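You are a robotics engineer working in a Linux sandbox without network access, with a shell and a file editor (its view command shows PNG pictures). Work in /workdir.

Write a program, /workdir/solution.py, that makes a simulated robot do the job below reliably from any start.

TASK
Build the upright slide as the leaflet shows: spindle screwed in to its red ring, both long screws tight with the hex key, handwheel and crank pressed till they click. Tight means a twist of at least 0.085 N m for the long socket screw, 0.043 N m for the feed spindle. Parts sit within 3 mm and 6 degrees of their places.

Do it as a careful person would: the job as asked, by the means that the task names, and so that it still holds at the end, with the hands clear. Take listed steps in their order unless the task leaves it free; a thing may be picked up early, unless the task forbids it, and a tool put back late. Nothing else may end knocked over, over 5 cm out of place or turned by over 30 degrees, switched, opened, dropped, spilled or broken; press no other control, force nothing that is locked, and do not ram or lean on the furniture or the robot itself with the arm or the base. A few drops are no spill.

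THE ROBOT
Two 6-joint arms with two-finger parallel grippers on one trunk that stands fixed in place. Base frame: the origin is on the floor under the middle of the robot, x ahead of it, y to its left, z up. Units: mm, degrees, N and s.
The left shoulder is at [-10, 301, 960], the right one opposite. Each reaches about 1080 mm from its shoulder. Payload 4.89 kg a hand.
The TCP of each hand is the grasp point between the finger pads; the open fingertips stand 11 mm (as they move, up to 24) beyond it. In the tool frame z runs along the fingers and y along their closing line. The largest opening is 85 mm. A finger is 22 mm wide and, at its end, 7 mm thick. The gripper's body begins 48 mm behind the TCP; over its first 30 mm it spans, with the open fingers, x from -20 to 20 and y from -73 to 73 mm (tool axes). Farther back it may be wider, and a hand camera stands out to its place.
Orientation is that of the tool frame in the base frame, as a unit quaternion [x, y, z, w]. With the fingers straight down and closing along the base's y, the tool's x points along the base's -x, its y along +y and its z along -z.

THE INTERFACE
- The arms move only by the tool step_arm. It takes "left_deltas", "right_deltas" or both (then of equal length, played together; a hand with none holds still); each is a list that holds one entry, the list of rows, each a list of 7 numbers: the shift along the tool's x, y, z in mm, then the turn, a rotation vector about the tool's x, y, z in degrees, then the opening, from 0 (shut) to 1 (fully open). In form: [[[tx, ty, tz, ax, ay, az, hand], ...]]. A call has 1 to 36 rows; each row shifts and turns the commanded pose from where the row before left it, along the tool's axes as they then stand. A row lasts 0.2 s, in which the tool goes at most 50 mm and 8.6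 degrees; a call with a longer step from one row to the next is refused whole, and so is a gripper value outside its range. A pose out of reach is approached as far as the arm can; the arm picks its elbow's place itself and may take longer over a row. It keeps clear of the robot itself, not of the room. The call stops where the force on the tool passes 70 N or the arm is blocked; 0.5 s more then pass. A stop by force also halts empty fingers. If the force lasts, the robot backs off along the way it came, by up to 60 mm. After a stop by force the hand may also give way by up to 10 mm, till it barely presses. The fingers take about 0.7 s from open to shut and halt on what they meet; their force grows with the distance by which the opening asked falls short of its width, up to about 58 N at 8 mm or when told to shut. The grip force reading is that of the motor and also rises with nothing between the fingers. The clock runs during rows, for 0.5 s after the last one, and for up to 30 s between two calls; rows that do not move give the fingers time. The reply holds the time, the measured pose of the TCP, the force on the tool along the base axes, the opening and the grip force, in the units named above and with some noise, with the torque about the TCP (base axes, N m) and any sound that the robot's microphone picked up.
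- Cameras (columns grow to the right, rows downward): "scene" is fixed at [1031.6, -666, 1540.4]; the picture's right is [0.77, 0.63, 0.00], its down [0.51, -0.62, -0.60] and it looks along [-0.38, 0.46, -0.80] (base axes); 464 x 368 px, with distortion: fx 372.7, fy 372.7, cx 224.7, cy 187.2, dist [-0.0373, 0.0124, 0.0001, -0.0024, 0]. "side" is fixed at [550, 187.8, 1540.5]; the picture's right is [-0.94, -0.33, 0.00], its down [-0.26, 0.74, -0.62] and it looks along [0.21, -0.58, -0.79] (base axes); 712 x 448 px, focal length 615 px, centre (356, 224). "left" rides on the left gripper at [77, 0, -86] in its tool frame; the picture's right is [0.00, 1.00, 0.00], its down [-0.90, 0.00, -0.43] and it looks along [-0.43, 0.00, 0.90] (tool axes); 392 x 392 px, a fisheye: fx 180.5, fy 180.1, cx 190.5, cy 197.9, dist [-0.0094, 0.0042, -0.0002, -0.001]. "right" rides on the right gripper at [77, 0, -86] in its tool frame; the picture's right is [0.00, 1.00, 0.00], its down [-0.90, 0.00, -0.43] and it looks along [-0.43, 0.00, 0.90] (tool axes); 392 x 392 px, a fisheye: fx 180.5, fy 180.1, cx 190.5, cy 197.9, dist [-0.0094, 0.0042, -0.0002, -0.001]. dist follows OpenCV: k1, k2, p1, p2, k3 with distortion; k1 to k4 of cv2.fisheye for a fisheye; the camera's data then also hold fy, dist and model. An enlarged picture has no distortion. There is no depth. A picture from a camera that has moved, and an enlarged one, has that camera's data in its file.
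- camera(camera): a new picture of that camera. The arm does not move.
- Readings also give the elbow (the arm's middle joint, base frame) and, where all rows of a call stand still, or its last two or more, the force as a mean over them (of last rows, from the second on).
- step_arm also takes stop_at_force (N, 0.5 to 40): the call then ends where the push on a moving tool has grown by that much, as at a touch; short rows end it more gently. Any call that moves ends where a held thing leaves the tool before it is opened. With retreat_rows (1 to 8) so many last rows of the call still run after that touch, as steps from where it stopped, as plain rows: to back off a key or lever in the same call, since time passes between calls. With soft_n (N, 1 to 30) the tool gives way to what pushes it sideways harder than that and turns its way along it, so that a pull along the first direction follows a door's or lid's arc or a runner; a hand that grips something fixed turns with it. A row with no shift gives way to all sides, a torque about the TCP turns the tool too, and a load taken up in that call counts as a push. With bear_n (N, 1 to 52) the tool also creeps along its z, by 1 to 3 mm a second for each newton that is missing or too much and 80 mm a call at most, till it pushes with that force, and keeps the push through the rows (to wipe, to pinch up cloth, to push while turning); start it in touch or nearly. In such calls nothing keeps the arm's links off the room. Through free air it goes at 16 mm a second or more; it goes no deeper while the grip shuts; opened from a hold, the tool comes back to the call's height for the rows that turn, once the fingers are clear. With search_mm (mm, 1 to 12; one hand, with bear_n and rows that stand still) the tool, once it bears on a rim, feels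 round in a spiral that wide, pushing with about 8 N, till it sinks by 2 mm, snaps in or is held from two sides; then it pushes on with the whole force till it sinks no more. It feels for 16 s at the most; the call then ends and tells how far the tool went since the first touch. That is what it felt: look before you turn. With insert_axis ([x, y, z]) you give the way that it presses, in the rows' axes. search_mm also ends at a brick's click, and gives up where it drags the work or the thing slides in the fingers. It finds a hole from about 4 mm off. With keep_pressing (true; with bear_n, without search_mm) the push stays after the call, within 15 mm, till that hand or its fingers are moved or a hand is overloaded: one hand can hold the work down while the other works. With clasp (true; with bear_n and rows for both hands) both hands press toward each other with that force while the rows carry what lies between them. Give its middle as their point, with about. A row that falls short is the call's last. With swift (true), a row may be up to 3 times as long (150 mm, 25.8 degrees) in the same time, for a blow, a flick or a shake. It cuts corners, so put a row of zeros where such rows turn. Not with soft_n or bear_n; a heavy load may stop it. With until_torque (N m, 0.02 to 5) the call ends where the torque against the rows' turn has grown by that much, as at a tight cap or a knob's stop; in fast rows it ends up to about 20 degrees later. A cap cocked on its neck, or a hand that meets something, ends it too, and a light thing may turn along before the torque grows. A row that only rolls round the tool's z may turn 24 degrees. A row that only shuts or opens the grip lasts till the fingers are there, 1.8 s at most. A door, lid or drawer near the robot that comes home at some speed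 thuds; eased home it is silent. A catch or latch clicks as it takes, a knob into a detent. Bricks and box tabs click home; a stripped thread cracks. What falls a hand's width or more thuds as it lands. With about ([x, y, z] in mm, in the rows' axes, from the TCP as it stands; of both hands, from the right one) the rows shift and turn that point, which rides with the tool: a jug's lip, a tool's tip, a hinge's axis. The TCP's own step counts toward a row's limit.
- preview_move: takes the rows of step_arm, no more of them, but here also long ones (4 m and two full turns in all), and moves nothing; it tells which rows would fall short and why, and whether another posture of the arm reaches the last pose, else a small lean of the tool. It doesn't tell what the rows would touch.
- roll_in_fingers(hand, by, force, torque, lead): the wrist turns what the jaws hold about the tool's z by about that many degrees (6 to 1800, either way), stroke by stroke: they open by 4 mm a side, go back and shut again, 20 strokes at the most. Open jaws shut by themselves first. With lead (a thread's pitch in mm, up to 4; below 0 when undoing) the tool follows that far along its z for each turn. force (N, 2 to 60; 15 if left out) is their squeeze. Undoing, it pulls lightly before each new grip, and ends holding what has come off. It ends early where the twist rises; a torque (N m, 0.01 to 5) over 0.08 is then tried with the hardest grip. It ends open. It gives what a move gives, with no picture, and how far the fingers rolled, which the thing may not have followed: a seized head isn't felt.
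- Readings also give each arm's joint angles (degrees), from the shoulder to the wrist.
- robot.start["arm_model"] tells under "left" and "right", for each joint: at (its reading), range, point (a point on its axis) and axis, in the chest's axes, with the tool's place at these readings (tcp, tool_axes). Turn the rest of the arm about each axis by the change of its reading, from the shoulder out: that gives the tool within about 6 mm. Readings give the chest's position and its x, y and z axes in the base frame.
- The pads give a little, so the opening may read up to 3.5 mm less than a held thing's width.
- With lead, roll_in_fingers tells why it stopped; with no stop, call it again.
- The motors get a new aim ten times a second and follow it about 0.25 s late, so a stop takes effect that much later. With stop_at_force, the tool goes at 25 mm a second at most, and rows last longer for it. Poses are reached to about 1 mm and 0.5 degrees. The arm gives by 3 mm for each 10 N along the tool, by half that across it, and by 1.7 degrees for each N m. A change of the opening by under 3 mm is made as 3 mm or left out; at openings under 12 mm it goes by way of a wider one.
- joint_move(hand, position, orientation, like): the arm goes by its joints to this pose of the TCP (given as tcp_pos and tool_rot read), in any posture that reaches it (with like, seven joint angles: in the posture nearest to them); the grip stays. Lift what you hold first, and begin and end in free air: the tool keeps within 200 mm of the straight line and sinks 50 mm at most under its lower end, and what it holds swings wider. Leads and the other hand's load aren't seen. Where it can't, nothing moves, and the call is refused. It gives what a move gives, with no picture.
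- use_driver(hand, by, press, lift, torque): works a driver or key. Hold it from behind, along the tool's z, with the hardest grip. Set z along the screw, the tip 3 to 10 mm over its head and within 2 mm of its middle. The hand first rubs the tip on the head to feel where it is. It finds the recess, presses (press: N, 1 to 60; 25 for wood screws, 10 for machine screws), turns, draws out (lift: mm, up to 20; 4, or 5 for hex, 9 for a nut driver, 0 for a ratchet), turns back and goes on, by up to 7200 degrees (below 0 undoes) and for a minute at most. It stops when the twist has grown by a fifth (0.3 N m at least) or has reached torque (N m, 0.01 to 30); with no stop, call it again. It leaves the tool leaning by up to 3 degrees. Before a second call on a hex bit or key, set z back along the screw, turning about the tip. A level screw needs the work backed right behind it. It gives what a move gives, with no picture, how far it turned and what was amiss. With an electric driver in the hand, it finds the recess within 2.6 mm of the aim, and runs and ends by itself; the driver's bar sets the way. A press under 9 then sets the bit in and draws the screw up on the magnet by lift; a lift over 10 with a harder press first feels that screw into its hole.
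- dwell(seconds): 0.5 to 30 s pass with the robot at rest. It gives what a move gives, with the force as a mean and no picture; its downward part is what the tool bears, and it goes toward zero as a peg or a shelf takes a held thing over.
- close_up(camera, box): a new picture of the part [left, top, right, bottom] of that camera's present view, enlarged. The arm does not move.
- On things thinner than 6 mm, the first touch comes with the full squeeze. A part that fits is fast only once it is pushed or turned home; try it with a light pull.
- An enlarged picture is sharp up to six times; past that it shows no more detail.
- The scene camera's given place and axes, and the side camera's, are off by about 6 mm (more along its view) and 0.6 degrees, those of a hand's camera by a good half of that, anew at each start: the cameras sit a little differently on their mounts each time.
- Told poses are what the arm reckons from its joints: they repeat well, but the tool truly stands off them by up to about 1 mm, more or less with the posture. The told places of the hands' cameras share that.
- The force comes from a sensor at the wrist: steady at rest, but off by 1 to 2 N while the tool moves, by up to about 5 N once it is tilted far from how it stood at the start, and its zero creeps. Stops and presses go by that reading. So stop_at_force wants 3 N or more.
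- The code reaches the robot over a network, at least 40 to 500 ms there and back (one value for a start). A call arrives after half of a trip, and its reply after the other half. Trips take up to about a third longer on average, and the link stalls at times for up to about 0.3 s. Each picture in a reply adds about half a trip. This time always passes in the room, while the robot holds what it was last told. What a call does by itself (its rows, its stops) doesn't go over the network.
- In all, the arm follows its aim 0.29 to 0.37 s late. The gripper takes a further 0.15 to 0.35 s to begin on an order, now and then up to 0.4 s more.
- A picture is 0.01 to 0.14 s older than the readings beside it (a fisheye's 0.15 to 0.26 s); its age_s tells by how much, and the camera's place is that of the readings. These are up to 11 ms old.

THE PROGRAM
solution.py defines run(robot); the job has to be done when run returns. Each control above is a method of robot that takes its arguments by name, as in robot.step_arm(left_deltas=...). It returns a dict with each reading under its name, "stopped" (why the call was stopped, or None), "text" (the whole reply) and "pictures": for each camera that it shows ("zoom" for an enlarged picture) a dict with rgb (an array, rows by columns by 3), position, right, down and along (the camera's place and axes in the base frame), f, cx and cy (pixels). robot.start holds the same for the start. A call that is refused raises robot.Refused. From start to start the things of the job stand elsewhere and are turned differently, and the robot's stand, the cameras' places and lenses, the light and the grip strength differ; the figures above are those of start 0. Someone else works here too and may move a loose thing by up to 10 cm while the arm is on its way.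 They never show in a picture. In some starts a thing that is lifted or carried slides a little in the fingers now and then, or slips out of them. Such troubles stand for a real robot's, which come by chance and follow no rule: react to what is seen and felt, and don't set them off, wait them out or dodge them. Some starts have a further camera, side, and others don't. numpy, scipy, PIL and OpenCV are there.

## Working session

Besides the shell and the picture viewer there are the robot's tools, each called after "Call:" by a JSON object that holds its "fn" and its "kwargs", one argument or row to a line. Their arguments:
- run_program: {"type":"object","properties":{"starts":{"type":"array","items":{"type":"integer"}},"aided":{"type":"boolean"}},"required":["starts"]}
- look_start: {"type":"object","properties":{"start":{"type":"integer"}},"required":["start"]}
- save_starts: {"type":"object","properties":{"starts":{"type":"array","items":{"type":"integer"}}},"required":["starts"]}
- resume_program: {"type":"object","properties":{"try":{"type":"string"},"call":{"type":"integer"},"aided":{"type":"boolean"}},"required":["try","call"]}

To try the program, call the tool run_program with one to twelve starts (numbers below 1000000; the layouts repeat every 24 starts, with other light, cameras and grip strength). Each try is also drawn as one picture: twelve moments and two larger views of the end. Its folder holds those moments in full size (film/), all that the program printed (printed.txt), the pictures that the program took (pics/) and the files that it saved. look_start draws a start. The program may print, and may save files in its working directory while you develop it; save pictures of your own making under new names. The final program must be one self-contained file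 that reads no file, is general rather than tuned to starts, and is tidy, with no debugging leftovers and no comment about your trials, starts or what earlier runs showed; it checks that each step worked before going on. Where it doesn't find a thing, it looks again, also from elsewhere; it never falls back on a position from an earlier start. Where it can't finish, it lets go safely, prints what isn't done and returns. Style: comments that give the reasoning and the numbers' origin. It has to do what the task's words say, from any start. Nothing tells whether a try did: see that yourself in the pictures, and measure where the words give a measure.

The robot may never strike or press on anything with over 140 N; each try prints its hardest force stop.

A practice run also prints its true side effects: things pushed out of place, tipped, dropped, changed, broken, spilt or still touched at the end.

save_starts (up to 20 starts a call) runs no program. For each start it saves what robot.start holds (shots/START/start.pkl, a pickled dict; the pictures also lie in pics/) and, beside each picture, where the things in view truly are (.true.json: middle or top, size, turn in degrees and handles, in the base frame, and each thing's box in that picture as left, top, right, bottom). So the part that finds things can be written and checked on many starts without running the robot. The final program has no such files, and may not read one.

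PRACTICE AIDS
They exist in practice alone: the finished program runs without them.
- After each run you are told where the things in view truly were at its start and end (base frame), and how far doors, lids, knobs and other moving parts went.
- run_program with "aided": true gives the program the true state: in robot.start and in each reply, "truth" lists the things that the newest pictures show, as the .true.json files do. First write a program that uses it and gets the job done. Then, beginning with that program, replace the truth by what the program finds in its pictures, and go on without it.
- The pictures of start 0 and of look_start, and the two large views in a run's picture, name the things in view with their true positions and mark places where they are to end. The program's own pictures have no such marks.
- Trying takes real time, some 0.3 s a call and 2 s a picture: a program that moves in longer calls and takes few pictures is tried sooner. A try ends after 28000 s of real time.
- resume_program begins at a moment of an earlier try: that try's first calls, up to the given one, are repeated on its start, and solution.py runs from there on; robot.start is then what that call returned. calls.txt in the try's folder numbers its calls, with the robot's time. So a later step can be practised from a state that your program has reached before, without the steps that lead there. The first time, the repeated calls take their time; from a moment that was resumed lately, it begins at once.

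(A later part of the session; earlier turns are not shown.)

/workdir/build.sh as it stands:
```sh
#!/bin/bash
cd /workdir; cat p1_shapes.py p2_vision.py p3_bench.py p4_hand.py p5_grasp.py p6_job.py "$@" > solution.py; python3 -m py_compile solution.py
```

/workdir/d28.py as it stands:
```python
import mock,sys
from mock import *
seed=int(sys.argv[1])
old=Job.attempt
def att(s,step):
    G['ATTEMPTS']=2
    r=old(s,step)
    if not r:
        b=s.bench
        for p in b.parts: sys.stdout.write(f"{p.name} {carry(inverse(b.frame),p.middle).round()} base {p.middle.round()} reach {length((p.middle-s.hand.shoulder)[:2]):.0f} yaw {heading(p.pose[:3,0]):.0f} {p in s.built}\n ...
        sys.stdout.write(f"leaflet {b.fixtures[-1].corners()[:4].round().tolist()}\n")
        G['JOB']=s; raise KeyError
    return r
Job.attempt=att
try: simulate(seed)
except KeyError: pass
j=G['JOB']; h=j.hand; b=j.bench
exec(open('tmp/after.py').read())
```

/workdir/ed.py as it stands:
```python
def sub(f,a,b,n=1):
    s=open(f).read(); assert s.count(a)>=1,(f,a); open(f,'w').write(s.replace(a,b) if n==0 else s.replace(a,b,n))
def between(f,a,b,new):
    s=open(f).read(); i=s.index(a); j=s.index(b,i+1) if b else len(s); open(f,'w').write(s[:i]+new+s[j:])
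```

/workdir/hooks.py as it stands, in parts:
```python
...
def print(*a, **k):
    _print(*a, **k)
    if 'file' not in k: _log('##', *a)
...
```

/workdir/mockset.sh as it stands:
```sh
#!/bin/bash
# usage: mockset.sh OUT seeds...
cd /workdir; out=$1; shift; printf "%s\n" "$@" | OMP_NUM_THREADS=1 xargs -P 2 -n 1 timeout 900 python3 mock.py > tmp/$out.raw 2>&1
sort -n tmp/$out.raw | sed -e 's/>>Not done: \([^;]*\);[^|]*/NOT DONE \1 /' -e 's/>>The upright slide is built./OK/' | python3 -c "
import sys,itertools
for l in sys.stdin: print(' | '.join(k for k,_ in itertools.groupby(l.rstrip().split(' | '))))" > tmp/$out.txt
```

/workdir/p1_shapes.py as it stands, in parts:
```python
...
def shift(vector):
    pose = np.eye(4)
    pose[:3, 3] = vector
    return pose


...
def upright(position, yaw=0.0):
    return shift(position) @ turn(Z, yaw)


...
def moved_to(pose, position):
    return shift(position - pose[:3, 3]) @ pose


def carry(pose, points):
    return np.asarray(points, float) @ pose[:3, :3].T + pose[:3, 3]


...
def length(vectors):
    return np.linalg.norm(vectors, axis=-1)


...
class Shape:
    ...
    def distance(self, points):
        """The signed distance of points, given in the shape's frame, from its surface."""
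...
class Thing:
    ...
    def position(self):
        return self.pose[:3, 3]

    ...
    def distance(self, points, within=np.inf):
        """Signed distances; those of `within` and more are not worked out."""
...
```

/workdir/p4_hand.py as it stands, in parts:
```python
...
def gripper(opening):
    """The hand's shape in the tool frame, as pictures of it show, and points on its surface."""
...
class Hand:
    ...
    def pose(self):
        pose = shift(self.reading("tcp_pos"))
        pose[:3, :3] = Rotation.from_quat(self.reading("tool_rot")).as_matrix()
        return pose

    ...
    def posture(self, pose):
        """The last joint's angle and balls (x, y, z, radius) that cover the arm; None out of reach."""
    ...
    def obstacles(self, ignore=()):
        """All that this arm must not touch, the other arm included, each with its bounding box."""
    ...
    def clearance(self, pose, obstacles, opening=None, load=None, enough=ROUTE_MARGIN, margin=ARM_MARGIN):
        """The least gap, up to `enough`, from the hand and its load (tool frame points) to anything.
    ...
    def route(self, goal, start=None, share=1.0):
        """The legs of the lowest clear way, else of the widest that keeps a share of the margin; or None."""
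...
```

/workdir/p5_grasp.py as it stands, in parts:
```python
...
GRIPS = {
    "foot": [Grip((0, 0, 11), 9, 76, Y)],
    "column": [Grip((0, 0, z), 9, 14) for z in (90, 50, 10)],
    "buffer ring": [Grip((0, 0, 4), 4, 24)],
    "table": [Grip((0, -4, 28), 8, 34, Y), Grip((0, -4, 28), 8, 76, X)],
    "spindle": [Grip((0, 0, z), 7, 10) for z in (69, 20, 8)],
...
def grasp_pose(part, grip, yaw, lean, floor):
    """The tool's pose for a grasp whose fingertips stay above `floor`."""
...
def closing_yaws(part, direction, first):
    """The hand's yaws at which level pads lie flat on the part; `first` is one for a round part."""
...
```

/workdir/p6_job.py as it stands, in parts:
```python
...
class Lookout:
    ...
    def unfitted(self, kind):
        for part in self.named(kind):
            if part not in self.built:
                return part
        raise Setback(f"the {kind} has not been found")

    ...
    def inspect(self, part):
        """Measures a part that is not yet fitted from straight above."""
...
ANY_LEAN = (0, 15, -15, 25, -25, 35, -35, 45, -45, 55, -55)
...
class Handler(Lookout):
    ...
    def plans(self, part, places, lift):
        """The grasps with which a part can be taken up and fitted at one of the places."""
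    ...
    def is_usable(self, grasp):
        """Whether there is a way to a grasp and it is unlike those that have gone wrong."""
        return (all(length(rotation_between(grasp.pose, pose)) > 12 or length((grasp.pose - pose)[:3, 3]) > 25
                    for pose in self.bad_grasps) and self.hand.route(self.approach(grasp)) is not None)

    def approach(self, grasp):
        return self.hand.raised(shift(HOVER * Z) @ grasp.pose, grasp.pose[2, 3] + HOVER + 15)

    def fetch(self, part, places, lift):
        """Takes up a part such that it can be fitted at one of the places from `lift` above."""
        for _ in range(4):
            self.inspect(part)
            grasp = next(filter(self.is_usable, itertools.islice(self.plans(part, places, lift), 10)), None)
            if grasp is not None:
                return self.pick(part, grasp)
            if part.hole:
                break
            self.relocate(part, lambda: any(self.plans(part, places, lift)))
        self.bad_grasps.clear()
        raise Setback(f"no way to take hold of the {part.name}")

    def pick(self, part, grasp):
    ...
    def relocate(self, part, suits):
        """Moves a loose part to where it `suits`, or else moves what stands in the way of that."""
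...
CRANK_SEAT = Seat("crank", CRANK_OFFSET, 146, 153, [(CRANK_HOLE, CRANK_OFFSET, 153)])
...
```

```bash
cd /workdir; cat > tmp/after.py <<'E'
ring=[p for p in b.parts if p.name=='buffer ring'][0]
ring=max([p for p in b.parts if p.name=='buffer ring'],key=lambda p:length(p.middle-h.shoulder))
for pos in ([1024,41],[1036,72],[1050,0],[1060,-100]):
  ring.pose=moved_to(ring.pose,np.array([*pos,ring.position[2]]))
  print(pos, length((ring.middle-h.shoulder)[:2]))
  ob=h.obstacles(ignore=[ring,b.fixtures[0]])
  for lean in (35,-35,45,-45,55,-55,-65,-72):
    out=[]
    for yaw in range(0,360,10):
        p=grasp_pose(ring,GRIPS['buffer ring'][0],yaw,lean,b.height+1.2)
        po=h.posture(p)
        if po:
            pts=carry(p,gripper(31)[1]); gaps={(t.name or f'fix{i}'):min(t.distance(pts,30).min(),(t.distance(po[1][:,:3],120)-po[1][:,3]).min()-4) for i,t in enumerate(ob[0])}
            out.append((yaw,{k:round(v) for k,v in gaps.items() if v<2},round(b.fixtures[0].distance(pts).min()),bool(h.posture(shift(25*Z)@p))))
    if out: print('  ',lean,out)
E
python3 d28.py 3036 | tail -32 | grep -v base | cut -c1-900
```

```text
leaflet [[1012.0, -442.0, 744.0], [1162.0, -482.0, 1046.0], [1130.0, 2.0, 744.0], [1280.0, -37.0, 1046.0]]
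[1024, 41] 1068.5583746337866
   45 [(20, {'fix0': -4, 'screw': -28, 'key': -5}, 2, True), (30, {'fix0': -4, 'screw': -9, 'key': 1}, 2, True)]
   55 [(10, {'fix0': -17, 'fix2': -7, 'screw': -24, 'key': -35}, -8, True), (20, {'fix0': -17, 'fix1': -2, 'screw': -34, 'key': -31}, -8, True), (30, {'fix0': -19, 'fix1': -2, 'screw': -5, 'key': -23}, -8, True), (40, {'fix0': -16, 'column': -17, 'key': -17, 'foot': 2}, -8, True)]
   -55 [(220, {'fix0': -16, 'column': -17, 'key': -17, 'foot': 2}, 2, True)]
   -65 [(220, {'fix0': -36, 'fix1': -25, 'column': -27, 'spindle': -29, 'key': -23, 'foot': -47, 'handwheel': -26}, 1, True)]
[1036, 72] 1092.9958828833712
[1050, 0] 1075.4068997360953
   55 [(20, {'fix0': -20, 'key': -20}, -8, True), (30, {'fix0': -16, 'fix1': 0, 'column': -27, 'key': -2, 'foot': -1}, -8, True), (40, {'fix0': -6, 'fix1': 0, 'column': -50}, -8, True)]
   -55 [(220, {'column': -50}, 2, True)]
[1060, -100] 1049.952379872535
   45 [(0, {'column': -17}, 2, True), (10, {'column': -35, 'table': -10}, 2, True), (20, {'column': -34, 'table': -16}, 2, True), (30, {'column': -17, 'table': -16}, 2, True), (40, {'column': -8, 'table': -14}, 2, True), (50, {'table': -3}, 2, True)]
   -45 [(210, {'column': -17}, 2, True), (220, {'column': -8}, 2, True), (230, {}, 2, True)]
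   55 [(0, {'fix0': -18, 'fix1': 1, 'column': -20, 'spindle': 1, 'foot': -1}, -8, True), (10, {'fix0': 2, 'column': -48, 'foot': -2, 'table': -11}, -8, True), (20, {'column': -45, 'foot': -1, 'table': -13}, -8, True), (30, {'column': -33, 'table': -15}, -8, True), (40, {'column': -25, 'table': -13}, -8, True), (50, {'column': -13, 'table': -3}, -8, True), (350, {'fix0': -17, 'fix1': 1, 'screw': -4, 'key': -15}, -8, True)]
   -55 [(170, {'fix0': -17, 'screw': -4, 'key': -15}, 2, True), (210, {'column': -33, 'table': -4}, 2, True), (220, {'column': -25, 'table': -3}, 2, True), (230, {'column': -13, 'table': -4}, 2, True)]
   -65 [(220, {'column': -31, 'foot': -49, 'table': -15, 'handwheel': -6, 'collar': -2}, 1, True), (230, {'column': -21, 'foot': -44, 'table': -7, 'head plate': -12, 'collar': 2}, 1, True)]
   -72 [(220, {'column': -27, 'foot': -51, 'table': -14, 'handwheel': -6, 'collar': -33}, -7, True)]
```

```bash
cd /workdir; cat > tmp/after.py <<'E'
foot=j.foot
ob=h.obstacles(ignore=[foot,b.fixtures[0]])
for lean in ANY_LEAN:
    out=[]
    for yaw in closing_yaws(foot,Y,0):
        p=grasp_pose(foot,GRIPS['foot'][0],yaw,lean,b.height+1.2)
        po=h.posture(p)
        if po:
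            pts=carry(p,gripper(85)[1]); gaps={(t.name or f'fix{i}'):(round(t.distance(pts,30).min()),round((t.distance(po[1][:,:3],120)-po[1][:,3]).min())) for i,t in enumerate(ob[0])}
            out.append((round(yaw),round(po[0]),{k:v for k,v in gaps.items() if v[0]<3 or v[1]<12}))
    print('  ',lean,out)
E
python3 d28.py 3051 | tail -11 | cut -c1-500;  cat > tmp/after.py <<'E'
c=j.unfitted('crank')
seat=CRANK_SEAT
places=[j.foot.pose @ upright([seat.x, 0, seat.home], spin) for spin in seat.spins]
for g in itertools.islice(j.plans(c,places,19),12):
    a=j.approach(g); ob=h.obstacles()
    print(g.pose[:3,3],g.pose[:3,2],h.posture(g.pose)[0],j.is_usable(g),h.clearance(a,ob),h.route(a,share=0.3) is not None, h.width)
E
python3 d28.py 3045 | cut -c1-300
```

```text
   0 [(-29, -8, {'fix5': (30, -21)})]
   15 [(-29, -8, {'fix5': (30, -16)})]
   -15 [(-29, -7, {'fix4': (30, -2), 'fix5': (30, -27)})]
   25 [(-29, -8, {'fix5': (30, -12)})]
   -25 [(-29, -6, {'fix4': (30, -22), 'fix5': (30, -29)})]
   35 [(-29, -8, {'fix5': (30, -7)})]
   -35 [(-29, -6, {'fix4': (30, -42), 'fix5': (30, -30)})]
   45 [(-29, -7, {'fix5': (30, -2)})]
   -45 []
   55 [(-29, -6, {'fix5': (30, 3)})]
   -55 []
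column [  51. -181.   62.] base [ 786. -372.  803.] reach 727 yaw -60 True
column [  16. -215.   62.] base [ 751. -406.  803.] reach 692 yaw 90 True
spindle [  34. -198.  104.] base [ 769. -389.  845.] reach 709 yaw -135 True
screw [  51. -181.   68.] base [ 786. -372.  809.] reach 727 yaw 60 True
screw [  17. -216.   68.] base [ 752. -406.  809.] reach 692 yaw 90 True
key [91. 68. 56.] base [ 825. -122.  798.] reach 821 yaw 90 False
foot [  34. -198.   11.] base [ 769. -389.  752.] reach 709 yaw -135 True
table [  31. -196.   51.] base [ 766. -386.  792.] reach 706 yaw -135 True
handwheel [  34. -198.  145.] base [ 769. -388.  886.] reach 709 yaw -135 True
head plate [  34. -198.  116.] base [ 769. -388.  857.] reach 709 yaw -135 True
collar [  34. -199.  130.] base [ 769. -389.  871.] reach 709 yaw -150 True
crank [  85. -290.    6.] base [ 820. -480.  748.] reach 762 yaw 173 False
buffer ring [  51. -181.   26.] base [ 786. -371.  767.] reach 727 yaw -180 True
buffer ring [  17. -215.   26.] base [ 752. -406.  767.] reach 692 yaw -150 True
thrust ring [  34. -198.  108.] base [ 768. -389.  849.] reach 709 yaw -89 True
leaflet [[990.0, -579.0, 744.0], [1144.0, -587.0, 1046.0], [1013.0, -130.0, 744.0], [1167.0, -138.0, 1046.0]]
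[ 812. -479.  768.] [ 0. -0. -1.] 7.982274116609225 False -3.960129054647723 False 22.000000000000004
```

```bash
cd /workdir; cat > e31.py <<'E'
from ed import *
f='p6_job.py'
sub(f,'''        for _ in range(4):
            self.inspect(part)
            grasp = next(filter(self.is_usable, itertools.islice(self.plans(part, places, lift), 10)), None)
            if grasp is not None:
                return self.pick(part, grasp)
            if part.hole:
                break
            self.relocate(part, lambda: any(self.plans(part, places, lift)))
''','''        def choose():
            return next(filter(self.is_usable, itertools.islice(self.plans(part, places, lift), 10)), None)

        for _ in range(4):
            self.inspect(part)
            grasp = choose()
            if grasp is not None:
                return self.pick(part, grasp)
            if part.hole:
                break
            self.relocate(part, choose)
''')
E
python3 e31.py; ./mockset.sh q 3045 12 15 8 9 21 3 18; cut -c1-400 tmp/q.txt; ./build.sh hooks.py
```

```text
3 | L3 | move head plate 25 | stand key [91. 68.  4.] | move crank 15 | OK | 519 calls 108 pics 1307s cpu 36
8 | L8 | move buffer ring 35 | move table 35 | OK | 461 calls 98 pics 1214s cpu 22
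9 | L9 | move table 0 | move foot 0 | move crank 25 | OK | 495 calls 101 pics 1232s cpu 44
12 | L12 | move foot 0 | move buffer ring 25 | stand key [ 121. -374.    0.] | move thrust ring 25 | move head plate 15 | OK | 552 calls 112 pics 1384s cpu 42
15 | L15 | move foot 0 | move head plate 15 | move crank 55 | stand key [ -37. -280.    0.] | move thrust ring 15 | OK | 562 calls 112 pics 1398s cpu 47
18 | L18 | move crank 35 | move table 45 | move head plate 35 | OK | 496 calls 101 pics 1294s cpu 28
21 | L21 | move foot 15 | stand key [91. 68.  4.] | move collar 0 | move crank 0 | OK | 539 calls 110 pics 1328s cpu 89
3045 | L21 | move buffer ring 15 | move head plate 15 | move crank 15 | OK | 491 calls 100 pics 1226s cpu 22
```

Call:
{"fn": "run_program", "kwargs": {
  "starts": [282,264,265,266,268,269,270,271,277,278,280,281]
}}

```text
start 282: the program ran to its end; ended at 1651 s after 641 calls; force stops 0; side effects: none; picture: runs/056_start282/film.png
truly, at the start (base frame, mm): slide foot middle [896.0, -283.0, 751.0], turned 96.0 degrees; guide column middle [785.0, -90.0, 794.0], turned -90.0 degrees; red buffer ring middle [817.0, -367.0, 744.0], turned 91.0 degrees; guide column middle [830.0, -90.0, 794.0], turned -90.0 degrees; red buffer ring middle [799.0, -149.0, 744.0], turned -138.0 degrees; slide table middle [1015.0, 37.0, 761.0], turned 124.0 degrees; thrust ring middle [968.0, -403.0, 743.0], turned -77.0 degrees; head plate middle [814.0, -510.0, 748.0], turned -13.0 degrees; graduated collar middle [948.0, -139.0, 746.0], turned 147.0 degrees; long socket screw middle [784.0, -22.0, 806.0], turned -90.0 degrees; long socket screw middle [820.0, -22.0, 806.0], turned -90.0 degrees; feed spindle middle [875.0, -90.0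, 786.0], turned -90.0 degrees; slide handwheel middle [744.0, -276.0, 748.0], turned -131.0 degrees; crank handle middle [1027.0, -126.0, 746.0], turned 146.0 degrees; stepped shaft middle [780.0, 90.0, 774.0], turned -90.0 degrees; short shaft middle [815.0, 90.0, 767.0], turned -90.0 degrees
truly, at the end (base frame, mm): slide foot middle [895.0, -282.0, 751.0], turned 97.0 degrees; guide column middle [891.0, -259.0, 802.0], turned -160.0 degrees; red buffer ring middle [891.0, -258.0, 766.0], turned 61.0 degrees; guide column middle [897.0, -306.0, 802.0], turned -75.0 degrees; red buffer ring middle [897.0, -306.0, 766.0], turned -17.0 degrees; slide table middle [890.0, -283.0, 791.0], turned -83.0 degrees; thrust ring middle [894.0, -282.0, 848.0], turned -52.0 degrees; head plate middle [894.0, -283.0, 856.0], turned -83.0 degrees; graduated collar middle [894.0, -283.0, 870.0], turned 3.0 degrees; long socket screw middle [892.0, -259.0, 808.0], turned -7.0 degrees; long socket screw middle [897.0, -306.0, 808.0], turned 22.0 degrees; feed spindle middle [894.0, -282.0, 844.0], turned 133.0 degrees; slide handwheel middle [894.0, -282.0, 885.0], turned -81.0 degrees; crank handle middle [897.0, -301.0, 903.0], turned 53.0 degrees; blue hex key middle [876.0, -22.0, 797.0], turned -90.0 degrees; leaflet middle [1189.0, -210.0, 873.0], turned -82.0 degrees
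truly, parts that move: door turns from 0 (shut) to 100 (open) degrees: 0 at the start, 0 to 0 on the way, 0 at the end
The upright slide is built.

start 264: the program ran to its end; ended at 1242 s after 580 calls; force stops 0; side effects: none; picture: runs/056_start264/film.png
truly, at the start (base frame, mm): slide foot middle [836.0, -300.0, 751.0], turned 58.0 degrees; guide column middle [685.0, -190.0, 794.0], turned -90.0 degrees; red buffer ring middle [665.0, -272.0, 744.0], turned 32.0 degrees; guide column middle [730.0, -190.0, 794.0], turned -90.0 degrees; red buffer ring middle [836.0, -531.0, 744.0], turned -68.0 degrees; slide table middle [633.0, -77.0, 761.0], turned -90.0 degrees; thrust ring middle [671.0, -317.0, 743.0], turned 68.0 degrees; head plate middle [703.0, -364.0, 748.0], turned -175.0 degrees; graduated collar middle [652.0, -508.0, 746.0], turned -6.0 degrees; long socket screw middle [684.0, -122.0, 806.0], turned -90.0 degrees; long socket screw middle [720.0, -122.0, 806.0], turned -90.0 degrees; feed spindle middle [775.0, -190.0, 786.0], turned -90.0 degrees; slide handwheel middle [710.0, -440.0, 748.0], turned 87.0 degrees; crank handle middle [613.0, -183.0, 746.0], turned 57.0 degrees; stepped shaft middle [680.0, -10.0, 774.0], turned -90.0 degrees; short shaft middle [715.0, -10.0, 767.0], turned -90.0 degrees
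truly, at the end (base frame, mm): slide foot middle [835.0, -301.0, 751.0], turned 58.0 degrees; guide column middle [848.0, -280.0, 802.0], turned 137.0 degrees; red buffer ring middle [822.0, -321.0, 766.0], turned -3.0 degrees; guide column middle [822.0, -321.0, 802.0], turned -94.0 degrees; red buffer ring middle [849.0, -280.0, 766.0], turned -50.0 degrees; slide table middle [832.0, -299.0, 791.0], turned -122.0 degrees; thrust ring middle [835.0, -301.0, 848.0], turned 158.0 degrees; head plate middle [835.0, -301.0, 856.0], turned -122.0 degrees; graduated collar middle [835.0, -301.0, 870.0], turned 24.0 degrees; long socket screw middle [848.0, -280.0, 808.0], turned 27.0 degrees; long socket screw middle [823.0, -321.0, 808.0], turned 24.0 degrees; feed spindle middle [835.0, -301.0, 844.0], turned -166.0 degrees; slide handwheel middle [835.0, -301.0, 885.0], turned -122.0 degrees; crank handle middle [825.0, -317.0, 903.0], turned -166.0 degrees; blue hex key middle [776.0, -122.0, 797.0], turned -90.0 degrees; leaflet middle [1089.0, -281.0, 873.0], turned -89.0 degrees
The upright slide is built.

start 265: the program ran to its end; ended at 1360 s after 620 calls; force stops 0; side effects: none; picture: runs/056_start265/film.png
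truly, at the start (base frame, mm): slide foot middle [874.0, -286.0, 751.0], turned 123.0 degrees; guide column middle [735.0, -90.0, 794.0], turned -90.0 degrees; red buffer ring middle [807.0, -153.0, 744.0], turned -26.0 degrees; guide column middle [780.0, -90.0, 794.0], turned -90.0 degrees; red buffer ring middle [670.0, -341.0, 744.0], turned -8.0 degrees; slide table middle [680.0, -104.0, 761.0], turned 87.0 degrees; thrust ring middle [673.0, -8.0, 743.0], turned 109.0 degrees; head plate middle [745.0, -310.0, 748.0], turned -180.0 degrees; graduated collar middle [926.0, -404.0, 746.0], turned 179.0 degrees; long socket screw middle [734.0, -22.0, 806.0], turned -90.0 degrees; long socket screw middle [770.0, -22.0, 806.0], turned -90.0 degrees; feed spindle middle [825.0, -90.0, 786.0], turned -90.0 degrees; slide handwheel middle [766.0, -417.0, 748.0], turned 80.0 degrees; crank handle middle [724.0, -195.0, 746.0], turned 115.0 degrees; stepped shaft middle [730.0, 90.0, 774.0], turned -90.0 degrees; short shaft middle [765.0, 90.0, 767.0], turned -90.0 degrees
truly, at the end (base frame, mm): slide foot middle [874.0, -286.0, 751.0], turned 123.0 degrees; guide column middle [861.0, -265.0, 802.0], turned 101.0 degrees; red buffer ring middle [861.0, -265.0, 766.0], turned -97.0 degrees; guide column middle [887.0, -306.0, 802.0], turned -84.0 degrees; red buffer ring middle [887.0, -306.0, 766.0], turned -12.0 degrees; slide table middle [870.0, -288.0, 791.0], turned -58.0 degrees; thrust ring middle [874.0, -285.0, 848.0], turned 32.0 degrees; head plate middle [874.0, -286.0, 856.0], turned 122.0 degrees; graduated collar middle [874.0, -285.0, 870.0], turned 0.0 degrees; long socket screw middle [861.0, -265.0, 808.0], turned 11.0 degrees; long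 socket screw middle [887.0, -306.0, 808.0], turned 33.0 degrees; feed spindle middle [874.0, -285.0, 844.0], turned -31.0 degrees; slide handwheel middle [874.0, -285.0, 885.0], turned -58.0 degrees; crank handle middle [884.0, -302.0, 903.0], turned 56.0 degrees; leaflet middle [1107.0, -251.0, 873.0], turned -95.0 degrees; blue hex key middle [826.0, -22.0, 797.0], turned -90.0 degrees
truly, parts that move: door turns from 0 (shut) to 100 (open) degrees: 0 at the start, 0 to 0 on the way, 0 at the end
  setback: not found: buffer ring
  setback: the table left the fingers
The upright slide is built.

start 266: the program ran to its end; ended at 1288 s after 621 calls; force stops 0; side effects: none; picture: runs/056_start266/film.png
truly, at the start (base frame, mm): slide foot middle [798.0, -270.0, 751.0], turned -83.0 degrees; guide column middle [735.0, -140.0, 794.0], turned -90.0 degrees; red buffer ring middle [710.0, -214.0, 744.0], turned 98.0 degrees; guide column middle [780.0, -140.0, 794.0], turned -90.0 degrees; red buffer ring middle [713.0, -21.0, 744.0], turned 145.0 degrees; slide table middle [769.0, -398.0, 761.0], turned 8.0 degrees; thrust ring middle [998.0, -238.0, 743.0], turned 171.0 degrees; head plate middle [793.0, -503.0, 748.0], turned 45.0 degrees; graduated collar middle [936.0, -263.0, 746.0], turned -53.0 degrees; long socket screw middle [734.0, -72.0, 806.0], turned -90.0 degrees; long socket screw middle [770.0, -72.0, 806.0], turned -90.0 degrees; feed spindle middle [825.0, -140.0, 786.0], turned -90.0 degrees; slide handwheel middle [917.0, -397.0, 748.0], turned 75.0 degrees; crank handle middle [711.0, -266.0, 746.0], turned 143.0 degrees; stepped shaft middle [730.0, 40.0, 774.0], turned -90.0 degrees; short shaft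 middle [765.0, 40.0, 767.0], turned -90.0 degrees
truly, at the end (base frame, mm): slide foot middle [798.0, -270.0, 751.0], turned -82.0 degrees; guide column middle [794.0, -247.0, 802.0], turned 127.0 degrees; red buffer ring middle [795.0, -246.0, 766.0], turned 97.0 degrees; guide column middle [800.0, -294.0, 802.0], turned -96.0 degrees; red buffer ring middle [801.0, -295.0, 766.0], turned 27.0 degrees; slide table middle [793.0, -271.0, 791.0], turned -82.0 degrees; thrust ring middle [797.0, -270.0, 848.0], turned 103.0 degrees; head plate middle [797.0, -270.0, 856.0], turned 98.0 degrees; graduated collar middle [797.0, -270.0, 870.0], turned 46.0 degrees; long socket screw middle [794.0, -247.0, 808.0], turned 10.0 degrees; long socket screw middle [801.0, -294.0, 808.0], turned 37.0 degrees; feed spindle middle [797.0, -270.0, 844.0], turned -6.0 degrees; slide handwheel middle [797.0, -270.0, 885.0], turned -82.0 degrees; crank handle middle [800.0, -289.0, 903.0], turned 53.0 degrees; blue hex key middle [826.0, -72.0, 797.0], turned -90.0 degrees; leaflet middle [1128.0, -204.0, 873.0], turned -92.0 degrees
The upright slide is built.

start 268: the program ran to its end; ended at 1541 s after 669 calls; force stops 0; side effects: none; picture: runs/056_start268/film.png
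truly, at the start (base frame, mm): slide foot middle [871.0, -299.0, 751.0], turned 28.0 degrees; guide column middle [735.0, -90.0, 794.0], turned -90.0 degrees; red buffer ring middle [980.0, 3.0, 744.0], turned 46.0 degrees; guide column middle [780.0, -90.0, 794.0], turned -90.0 degrees; red buffer ring middle [720.0, 30.0, 744.0], turned -52.0 degrees; slide table middle [715.0, -280.0, 761.0], turned 147.0 degrees; thrust ring middle [767.0, 25.0, 743.0], turned 10.0 degrees; head plate middle [736.0, -396.0, 748.0], turned 21.0 degrees; graduated collar middle [900.0, -130.0, 746.0], turned 130.0 degrees; long socket screw middle [734.0, -22.0, 806.0], turned -90.0 degrees; long socket screw middle [770.0, -22.0, 806.0], turned -90.0 degrees; feed spindle middle [825.0, -90.0, 786.0], turned -90.0 degrees; slide handwheel middle [903.0, -448.0, 748.0], turned -51.0 degrees; crank handle middle [761.0, -186.0, 746.0], turned 118.0 degrees; stepped shaft middle [730.0, 90.0, 774.0], turned -90.0 degrees; gear spacer middle [720.0, 190.0, 744.0], turned -90.0 degrees
truly, at the end (base frame, mm): slide foot middle [871.0, -299.0, 751.0], turned 28.0 degrees; guide column middle [893.0, -288.0, 802.0], turned 118.0 degrees; red buffer ring middle [893.0, -288.0, 766.0], turned 74.0 degrees; guide column middle [850.0, -310.0, 802.0], turned -72.0 degrees; red buffer ring middle [850.0, -310.0, 766.0], turned -120.0 degrees; slide table middle [870.0, -295.0, 791.0], turned -153.0 degrees; thrust ring middle [872.0, -299.0, 848.0], turned -69.0 degrees; head plate middle [871.0, -299.0, 856.0], turned 27.0 degrees; graduated collar middle [872.0, -299.0, 870.0], turned 52.0 degrees; long socket screw middle [893.0, -288.0, 808.0], turned 8.0 degrees; long socket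 screw middle [850.0, -310.0, 808.0], turned 26.0 degrees; feed spindle middle [872.0, -299.0, 844.0], turned -164.0 degrees; slide handwheel middle [872.0, -299.0, 885.0], turned -156.0 degrees; crank handle middle [854.0, -307.0, 903.0], turned 47.0 degrees; leaflet middle [1129.0, -284.0, 873.0], turned -103.0 degrees; blue hex key middle [826.0, -21.0, 797.0], turned -90.0 degrees
The upright slide is built.

start 269: the program ran to its end; ended at 748 s after 428 calls; force stops 0; side effects: none; picture: runs/056_start269/film.png
truly, at the start (base frame, mm): slide foot middle [794.0, -253.0, 751.0], turned 115.0 degrees; guide column middle [685.0, -140.0, 794.0], turned -90.0 degrees; red buffer ring middle [810.0, -459.0, 744.0], turned 175.0 degrees; guide column middle [730.0, -140.0, 794.0], turned -90.0 degrees; red buffer ring middle [620.0, -124.0, 744.0], turned 29.0 degrees; slide table middle [668.0, -273.0, 761.0], turned 82.0 degrees; thrust ring middle [954.0, -94.0, 743.0], turned -54.0 degrees; head plate middle [835.0, -380.0, 748.0], turned -70.0 degrees; graduated collar middle [902.0, -313.0, 746.0], turned -165.0 degrees; long socket screw middle [684.0, -72.0, 806.0], turned -90.0 degrees; long socket screw middle [720.0, -72.0, 806.0], turned -90.0 degrees; feed spindle middle [775.0, -140.0, 786.0], turned -90.0 degrees; slide handwheel middle [706.0, -402.0, 748.0], turned -31.0 degrees; crank handle middle [737.0, -13.0, 746.0], turned -87.0 degrees; stepped shaft middle [680.0, 40.0, 774.0], turned -90.0 degrees; blue hex key middle [776.0, -72.0, 797.0], turned -90.0 degrees
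truly, at the end (base frame, mm): slide foot middle [799.0, -250.0, 751.0], turned 110.0 degrees; guide column middle [855.0, -267.0, 790.0], turned 45.0 degrees; red buffer ring middle [855.0, -267.0, 766.0], turned 85.0 degrees; guide column middle [808.0, -272.0, 802.0], turned -102.0 degrees; red buffer ring middle [807.0, -273.0, 766.0], turned 12.0 degrees; slide table middle [831.0, -266.0, 791.0], turned -174.0 degrees; thrust ring middle [954.0, -94.0, 743.0], turned -54.0 degrees; head plate middle [835.0, -380.0, 748.0], turned -70.0 degrees; graduated collar middle [902.0, -313.0, 746.0], turned -165.0 degrees; long socket screw middle [684.0, -72.0, 806.0], turned -90.0 degrees; long socket screw middle [720.0, -72.0, 806.0], turned -90.0 degrees; feed spindle middle [777.0, -101.0, 749.0], turned -88.0 degrees; slide handwheel middle [706.0, -402.0, 748.0], turned -31.0 degrees; crank handle middle [737.0, -13.0, 746.0], turned -87.0 degrees; blue hex key middle [777.0, -70.0, 797.0], turned -85.0 degrees; black shaft middle [750.0, 40.0, 777.0], turned -90.0 degrees
  setback: the spindle does not go home
  setback: the arm has fallen short
  setback: the spindle does not go home
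  setback: the seat is not to be seen
  setback: the spindle does not go home
  setback: the seat is not to be seen
  setback: the seat is not to be seen
  setback: the seat is not to be seen
  setback: the seat is not to be seen
  setback: the seat is not to be seen
  setback: the seat is not to be seen
  setback: the seat is not to be seen
Not done: screwing the spindle in; fitting the thrust ring; fitting the head plate; putting a screw in; putting a screw in; tightening a screw; tightening a screw; putting the key back; fitting the collar; fitting the handwheel; pressing the handwheel home; fitting the crank; pressing the crank home; clearing the hands

start 270: the program ran to its end; ended at 1265 s after 597 calls; force stops 0; side effects: none; picture: runs/056_start270/film.png
truly, at the start (base frame, mm): slide foot middle [894.0, -271.0, 751.0], turned 86.0 degrees; guide column middle [735.0, -140.0, 794.0], turned -90.0 degrees; red buffer ring middle [796.0, -5.0, 744.0], turned 137.0 degrees; guide column middle [780.0, -140.0, 794.0], turned -90.0 degrees; red buffer ring middle [906.0, 1.0, 744.0], turned 69.0 degrees; slide table middle [741.0, -231.0, 761.0], turned -107.0 degrees; thrust ring middle [974.0, -203.0, 743.0], turned -149.0 degrees; head plate middle [832.0, -470.0, 748.0], turned -91.0 degrees; graduated collar middle [799.0, -558.0, 746.0], turned -52.0 degrees; long socket screw middle [734.0, -72.0, 806.0], turned -90.0 degrees; long socket screw middle [770.0, -72.0, 806.0], turned -90.0 degrees; feed spindle middle [825.0, -140.0, 786.0], turned -90.0 degrees; slide handwheel middle [729.0, -412.0, 748.0], turned 97.0 degrees; crank handle middle [770.0, -306.0, 746.0], turned -50.0 degrees; stepped shaft middle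 [730.0, 40.0, 774.0], turned -90.0 degrees; gear spacer middle [720.0, 140.0, 744.0], turned -90.0 degrees
truly, at the end (base frame, mm): slide foot middle [894.0, -271.0, 751.0], turned 86.0 degrees; guide column middle [896.0, -247.0, 802.0], turned 104.0 degrees; red buffer ring middle [896.0, -247.0, 766.0], turned -59.0 degrees; guide column middle [893.0, -295.0, 802.0], turned -77.0 degrees; red buffer ring middle [893.0, -295.0, 766.0], turned 124.0 degrees; slide table middle [890.0, -271.0, 791.0], turned -93.0 degrees; thrust ring middle [894.0, -271.0, 848.0], turned -57.0 degrees; head plate middle [894.0, -271.0, 856.0], turned -93.0 degrees; graduated collar middle [895.0, -271.0, 870.0], turned 66.0 degrees; long socket screw middle [896.0, -247.0, 808.0], turned 60.0 degrees; long socket screw middle [893.0, -295.0, 808.0], turned 25.0 degrees; feed spindle middle [894.0, -271.0, 844.0], turned 146.0 degrees; slide handwheel middle [894.0, -271.0, 885.0], turned -94.0 degrees; crank handle middle [893.0, -290.0, 903.0], turned 41.0 degrees; leaflet middle [1112.0, -328.0, 873.0], turned -87.0 degrees; blue hex key middle [826.0, -73.0, 797.0], turned -90.0 degrees
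The upright slide is built.

start 271: the program ran to its end; ended at 1337 s after 631 calls; force stops 0; side effects: none; picture: runs/056_start271/film.png
truly, at the start (base frame, mm): slide foot middle [896.0, -283.0, 751.0], turned -31.0 degrees; guide column middle [735.0, -140.0, 794.0], turned -90.0 degrees; red buffer ring middle [694.0, -2.0, 744.0], turned -48.0 degrees; guide column middle [780.0, -140.0, 794.0], turned -90.0 degrees; red buffer ring middle [699.0, -333.0, 744.0], turned 178.0 degrees; slide table middle [749.0, -265.0, 761.0], turned -13.0 degrees; thrust ring middle [973.0, -112.0, 743.0], turned 58.0 degrees; head plate middle [720.0, -468.0, 748.0], turned -30.0 degrees; graduated collar middle [931.0, -427.0, 746.0], turned -14.0 degrees; long socket screw middle [734.0, -72.0, 806.0], turned -90.0 degrees; long socket screw middle [770.0, -72.0, 806.0], turned -90.0 degrees; feed spindle middle [825.0, -140.0, 786.0], turned -90.0 degrees; slide handwheel middle [848.0, -433.0, 748.0], turned -118.0 degrees; crank handle middle [742.0, -207.0, 746.0], turned 58.0 degrees; stepped shaft middle [730.0, 40.0, 774.0], turned -90.0 degrees; gear spacer middle [720.0, 140.0, 744.0], turned -90.0 degrees
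truly, at the end (base frame, mm): slide foot middle [870.0, -307.0, 751.0], turned -31.0 degrees; guide column middle [849.0, -294.0, 802.0], turned 122.0 degrees; red buffer ring middle [890.0, -320.0, 766.0], turned -89.0 degrees; guide column middle [890.0, -319.0, 802.0], turned -89.0 degrees; red buffer ring middle [849.0, -295.0, 766.0], turned -176.0 degrees; slide table middle [867.0, -310.0, 791.0], turned -31.0 degrees; thrust ring middle [869.0, -307.0, 848.0], turned 24.0 degrees; head plate middle [869.0, -307.0, 856.0], turned -31.0 degrees; graduated collar middle [870.0, -307.0, 870.0], turned 120.0 degrees; long socket screw middle [849.0, -294.0, 808.0], turned 52.0 degrees; long socket screw middle [890.0, -319.0, 808.0], turned 34.0 degrees; feed spindle middle [869.0, -307.0, 844.0], turned -16.0 degrees; slide handwheel middle [869.0, -307.0, 885.0], turned -29.0 degrees; crank handle middle [886.0, -316.0, 903.0], turned 90.0 degrees; blue hex key middle [825.0, -74.0, 797.0], turned -90.0 degrees; leaflet middle [1142.0, -243.0, 873.0], turned -92.0 degrees
The upright slide is built.

start 277: the program ran to its end; ended at 1329 s after 647 calls; force stops 0; side effects: none; picture: runs/056_start277/film.png
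truly, at the start (base frame, mm): slide foot middle [866.0, -309.0, 751.0], turned 159.0 degrees; guide column middle [685.0, -140.0, 794.0], turned -90.0 degrees; red buffer ring middle [723.0, -286.0, 744.0], turned 7.0 degrees; guide column middle [730.0, -140.0, 794.0], turned -90.0 degrees; red buffer ring middle [869.0, -22.0, 744.0], turned 78.0 degrees; slide table middle [870.0, -194.0, 761.0], turned -133.0 degrees; thrust ring middle [734.0, -242.0, 743.0], turned 67.0 degrees; head plate middle [676.0, -437.0, 748.0], turned 168.0 degrees; graduated collar middle [663.0, -229.0, 746.0], turned 73.0 degrees; long socket screw middle [684.0, -72.0, 806.0], turned -90.0 degrees; long socket screw middle [720.0, -72.0, 806.0], turned -90.0 degrees; feed spindle middle [775.0, -140.0, 786.0], turned -90.0 degrees; slide handwheel middle [780.0, -438.0, 748.0], turned -65.0 degrees; crank handle middle [912.0, -108.0, 746.0], turned -98.0 degrees; stepped shaft middle [680.0, 40.0, 774.0], turned -90.0 degrees; short shaft middle [715.0, 40.0, 767.0], turned -90.0 degrees
truly, at the end (base frame, mm): slide foot middle [867.0, -310.0, 751.0], turned 159.0 degrees; guide column middle [845.0, -301.0, 802.0], turned 130.0 degrees; red buffer ring middle [845.0, -301.0, 766.0], turned -34.0 degrees; guide column middle [889.0, -319.0, 802.0], turned -99.0 degrees; red buffer ring middle [890.0, -319.0, 766.0], turned 125.0 degrees; slide table middle [866.0, -314.0, 791.0], turned -22.0 degrees; thrust ring middle [867.0, -310.0, 848.0], turned 91.0 degrees; head plate middle [867.0, -310.0, 856.0], turned 159.0 degrees; graduated collar middle [867.0, -310.0, 870.0], turned 52.0 degrees; long socket screw middle [845.0, -301.0, 808.0], turned 53.0 degrees;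 long socket screw middle [889.0, -318.0, 808.0], turned 20.0 degrees; feed spindle middle [867.0, -310.0, 844.0], turned 158.0 degrees; slide handwheel middle [867.0, -310.0, 885.0], turned -20.0 degrees; crank handle middle [885.0, -317.0, 903.0], turned 144.0 degrees; leaflet middle [1082.0, -334.0, 873.0], turned -94.0 degrees; blue hex key middle [778.0, -72.0, 797.0], turned -90.0 degrees
  setback: the fingers did not close on the crank
  setback: the crank is not where it was
The upright slide is built.

start 278: the program ran to its end; ended at 1321 s after 591 calls; force stops 0; side effects: none; picture: runs/056_start278/film.png
truly, at the start (base frame, mm): slide foot middle [826.0, -377.0, 751.0], turned 75.0 degrees; guide column middle [685.0, -140.0, 794.0], turned -90.0 degrees; red buffer ring middle [908.0, -190.0, 744.0], turned -17.0 degrees; guide column middle [730.0, -140.0, 794.0], turned -90.0 degrees; red buffer ring middle [898.0, -252.0, 744.0], turned -161.0 degrees; slide table middle [767.0, -250.0, 761.0], turned 175.0 degrees; thrust ring middle [679.0, -264.0, 743.0], turned 95.0 degrees; head plate middle [664.0, -384.0, 748.0], turned 98.0 degrees; graduated collar middle [714.0, -462.0, 746.0], turned 91.0 degrees; long socket screw middle [684.0, -72.0, 806.0], turned -90.0 degrees; long socket screw middle [720.0, -72.0, 806.0], turned -90.0 degrees; feed spindle middle [775.0, -140.0, 786.0], turned -90.0 degrees; slide handwheel middle [779.0, -511.0, 748.0], turned 78.0 degrees; crank handle middle [737.0, -349.0, 746.0], turned -74.0 degrees; blue hex key middle [776.0, -72.0, 797.0], turned -90.0 degrees; stepped shaft middle [680.0, 40.0, 774.0], turned -90.0 degrees
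truly, at the end (base frame, mm): slide foot middle [826.0, -378.0, 751.0], turned 75.0 degrees; guide column middle [833.0, -355.0, 802.0], turned 124.0 degrees; red buffer ring middle [820.0, -401.0, 766.0], turned -67.0 degrees; guide column middle [820.0, -401.0, 802.0], turned -88.0 degrees; red buffer ring middle [833.0, -355.0, 766.0], turned -82.0 degrees; slide table middle [822.0, -377.0, 791.0], turned -105.0 degrees; thrust ring middle [826.0, -378.0, 848.0], turned -176.0 degrees; head plate middle [826.0, -378.0, 856.0], turned 75.0 degrees; graduated collar middle [826.0, -378.0, 870.0], turned 122.0 degrees; long socket screw middle [832.0, -354.0, 808.0], turned 47.0 degrees; long socket screw middle [820.0, -401.0, 808.0], turned 14.0 degrees; feed spindle middle [826.0, -378.0, 844.0], turned -164.0 degrees; slide handwheel middle [826.0, -378.0, 885.0], turned -104.0 degrees; crank handle middle [822.0, -396.0, 903.0], turned 47.0 degrees; leaflet middle [1093.0, -253.0, 873.0], turned -83.0 degrees; blue hex key middle [777.0, -74.0, 797.0], turned -90.0 degrees
truly, parts that move: door turns from 0 (shut) to 100 (open) degrees: 0 at the start, 0 to 0 on the way, 0 at the end
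The upright slide is built.

start 280: the program ran to its end; ended at 1504 s after 697 calls; force stops 0; side effects: none; picture: runs/056_start280/film.png
truly, at the start (base frame, mm): slide foot middle [807.0, -363.0, 751.0], turned 44.0 degrees; guide column middle [685.0, -190.0, 794.0], turned -90.0 degrees; red buffer ring middle [879.0, -96.0, 744.0], turned -20.0 degrees; guide column middle [730.0, -190.0, 794.0], turned -90.0 degrees; red buffer ring middle [885.0, -249.0, 744.0], turned -69.0 degrees; slide table middle [658.0, -410.0, 761.0], turned -86.0 degrees; thrust ring middle [668.0, -64.0, 743.0], turned 82.0 degrees; head plate middle [735.0, -543.0, 748.0], turned 54.0 degrees; graduated collar middle [657.0, -252.0, 746.0], turned 98.0 degrees; long socket screw middle [684.0, -122.0, 806.0], turned -90.0 degrees; long socket screw middle [720.0, -122.0, 806.0], turned -90.0 degrees; feed spindle middle [775.0, -190.0, 786.0], turned -90.0 degrees; slide handwheel middle [860.0, -511.0, 748.0], turned 42.0 degrees; crank handle middle [833.0, -251.0, 746.0], turned -6.0 degrees; stepped shaft middle [680.0, -10.0, 774.0], turned -90.0 degrees; gear spacer middle [670.0, 90.0, 744.0], turned -90.0 degrees
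truly, at the end (base frame, mm): slide foot middle [806.0, -363.0, 751.0], turned 44.0 degrees; guide column middle [824.0, -347.0, 802.0], turned 125.0 degrees; red buffer ring middle [789.0, -380.0, 766.0], turned 32.0 degrees; guide column middle [789.0, -380.0, 802.0], turned -88.0 degrees; red buffer ring middle [824.0, -346.0, 766.0], turned -60.0 degrees; slide table middle [804.0, -360.0, 791.0], turned -136.0 degrees; thrust ring middle [806.0, -363.0, 848.0], turned 49.0 degrees; head plate middle [806.0, -363.0, 856.0], turned 43.0 degrees; graduated collar middle [807.0, -364.0, 870.0], turned 84.0 degrees; long socket screw middle [824.0, -347.0, 808.0], turned 37.0 degrees; long socket screw middle [789.0, -380.0, 808.0], turned 28.0 degrees; feed spindle middle [807.0, -363.0, 844.0], turned 14.0 degrees; slide handwheel middle [807.0, -363.0, 885.0], turned -133.0 degrees; crank handle middle [794.0, -377.0, 903.0], turned 44.0 degrees; blue hex key middle [777.0, -123.0, 797.0], turned -90.0 degrees; leaflet middle [1082.0, -326.0, 873.0], turned -101.0 degrees
The upright slide is built.

start 281: the program ran to its end; ended at 1383 s after 590 calls; force stops 0; side effects: none; picture: runs/056_start281/film.png
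truly, at the start (base frame, mm): slide foot middle [880.0, -166.0, 751.0], turned -82.0 degrees; guide column middle [685.0, -90.0, 794.0], turned -90.0 degrees; red buffer ring middle [652.0, -143.0, 744.0], turned -177.0 degrees; guide column middle [730.0, -90.0, 794.0], turned -90.0 degrees; red buffer ring middle [815.0, -442.0, 744.0], turned 157.0 degrees; slide table middle [765.0, -259.0, 761.0], turned -177.0 degrees; thrust ring middle [874.0, 16.0, 743.0], turned 156.0 degrees; head plate middle [653.0, -431.0, 748.0], turned -75.0 degrees; graduated collar middle [646.0, -260.0, 746.0], turned -167.0 degrees; long socket screw middle [684.0, -22.0, 806.0], turned -90.0 degrees; long socket screw middle [720.0, -22.0, 806.0], turned -90.0 degrees; feed spindle middle [775.0, -90.0, 786.0], turned -90.0 degrees; slide handwheel middle [750.0, -329.0, 748.0], turned 176.0 degrees; crank handle middle [837.0, -258.0, 746.0], turned 88.0 degrees; stepped shaft middle [680.0, 90.0, 774.0], turned -90.0 degrees; short shaft middle [715.0, 90.0, 767.0], turned -90.0 degrees
truly, at the end (base frame, mm): slide foot middle [845.0, -181.0, 751.0], turned -82.0 degrees; guide column middle [842.0, -157.0, 802.0], turned 147.0 degrees; red buffer ring middle [848.0, -205.0, 766.0], turned -144.0 degrees; guide column middle [848.0, -205.0, 802.0], turned -100.0 degrees; red buffer ring middle [842.0, -157.0, 766.0], turned 159.0 degrees; slide table middle [841.0, -181.0, 791.0], turned -83.0 degrees; thrust ring middle [845.0, -181.0, 848.0], turned 133.0 degrees; head plate middle [845.0, -181.0, 856.0], turned -83.0 degrees; graduated collar middle [845.0, -181.0, 870.0], turned 141.0 degrees; long socket screw middle [842.0, -157.0, 808.0], turned 139.0 degrees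; long socket screw middle [848.0, -205.0, 808.0], turned 20.0 degrees; feed spindle middle [845.0, -181.0, 844.0], turned 172.0 degrees; slide handwheel middle [845.0, -181.0, 885.0], turned -81.0 degrees; crank handle middle [837.0, -258.0, 746.0], turned 88.0 degrees; leaflet middle [1049.0, -282.0, 873.0], turned -93.0 degrees; blue hex key middle [777.0, -20.0, 797.0], turned -90.0 degrees
  setback: the crank is out of reach
  setback: the crank is out of reach
  setback: the crank is out of reach
  setback: the crank is out of reach
  setback: the crank is out of reach
  setback: the crank is out of reach
  setback: the crank is out of reach
  setback: the crank is out of reach
  setback: the crank is out of reach
  setback: the crank is out of reach
  setback: the crank is out of reach
  setback: the crank is out of reach
Not done: fitting the crank; pressing the crank home; clearing the hands
```

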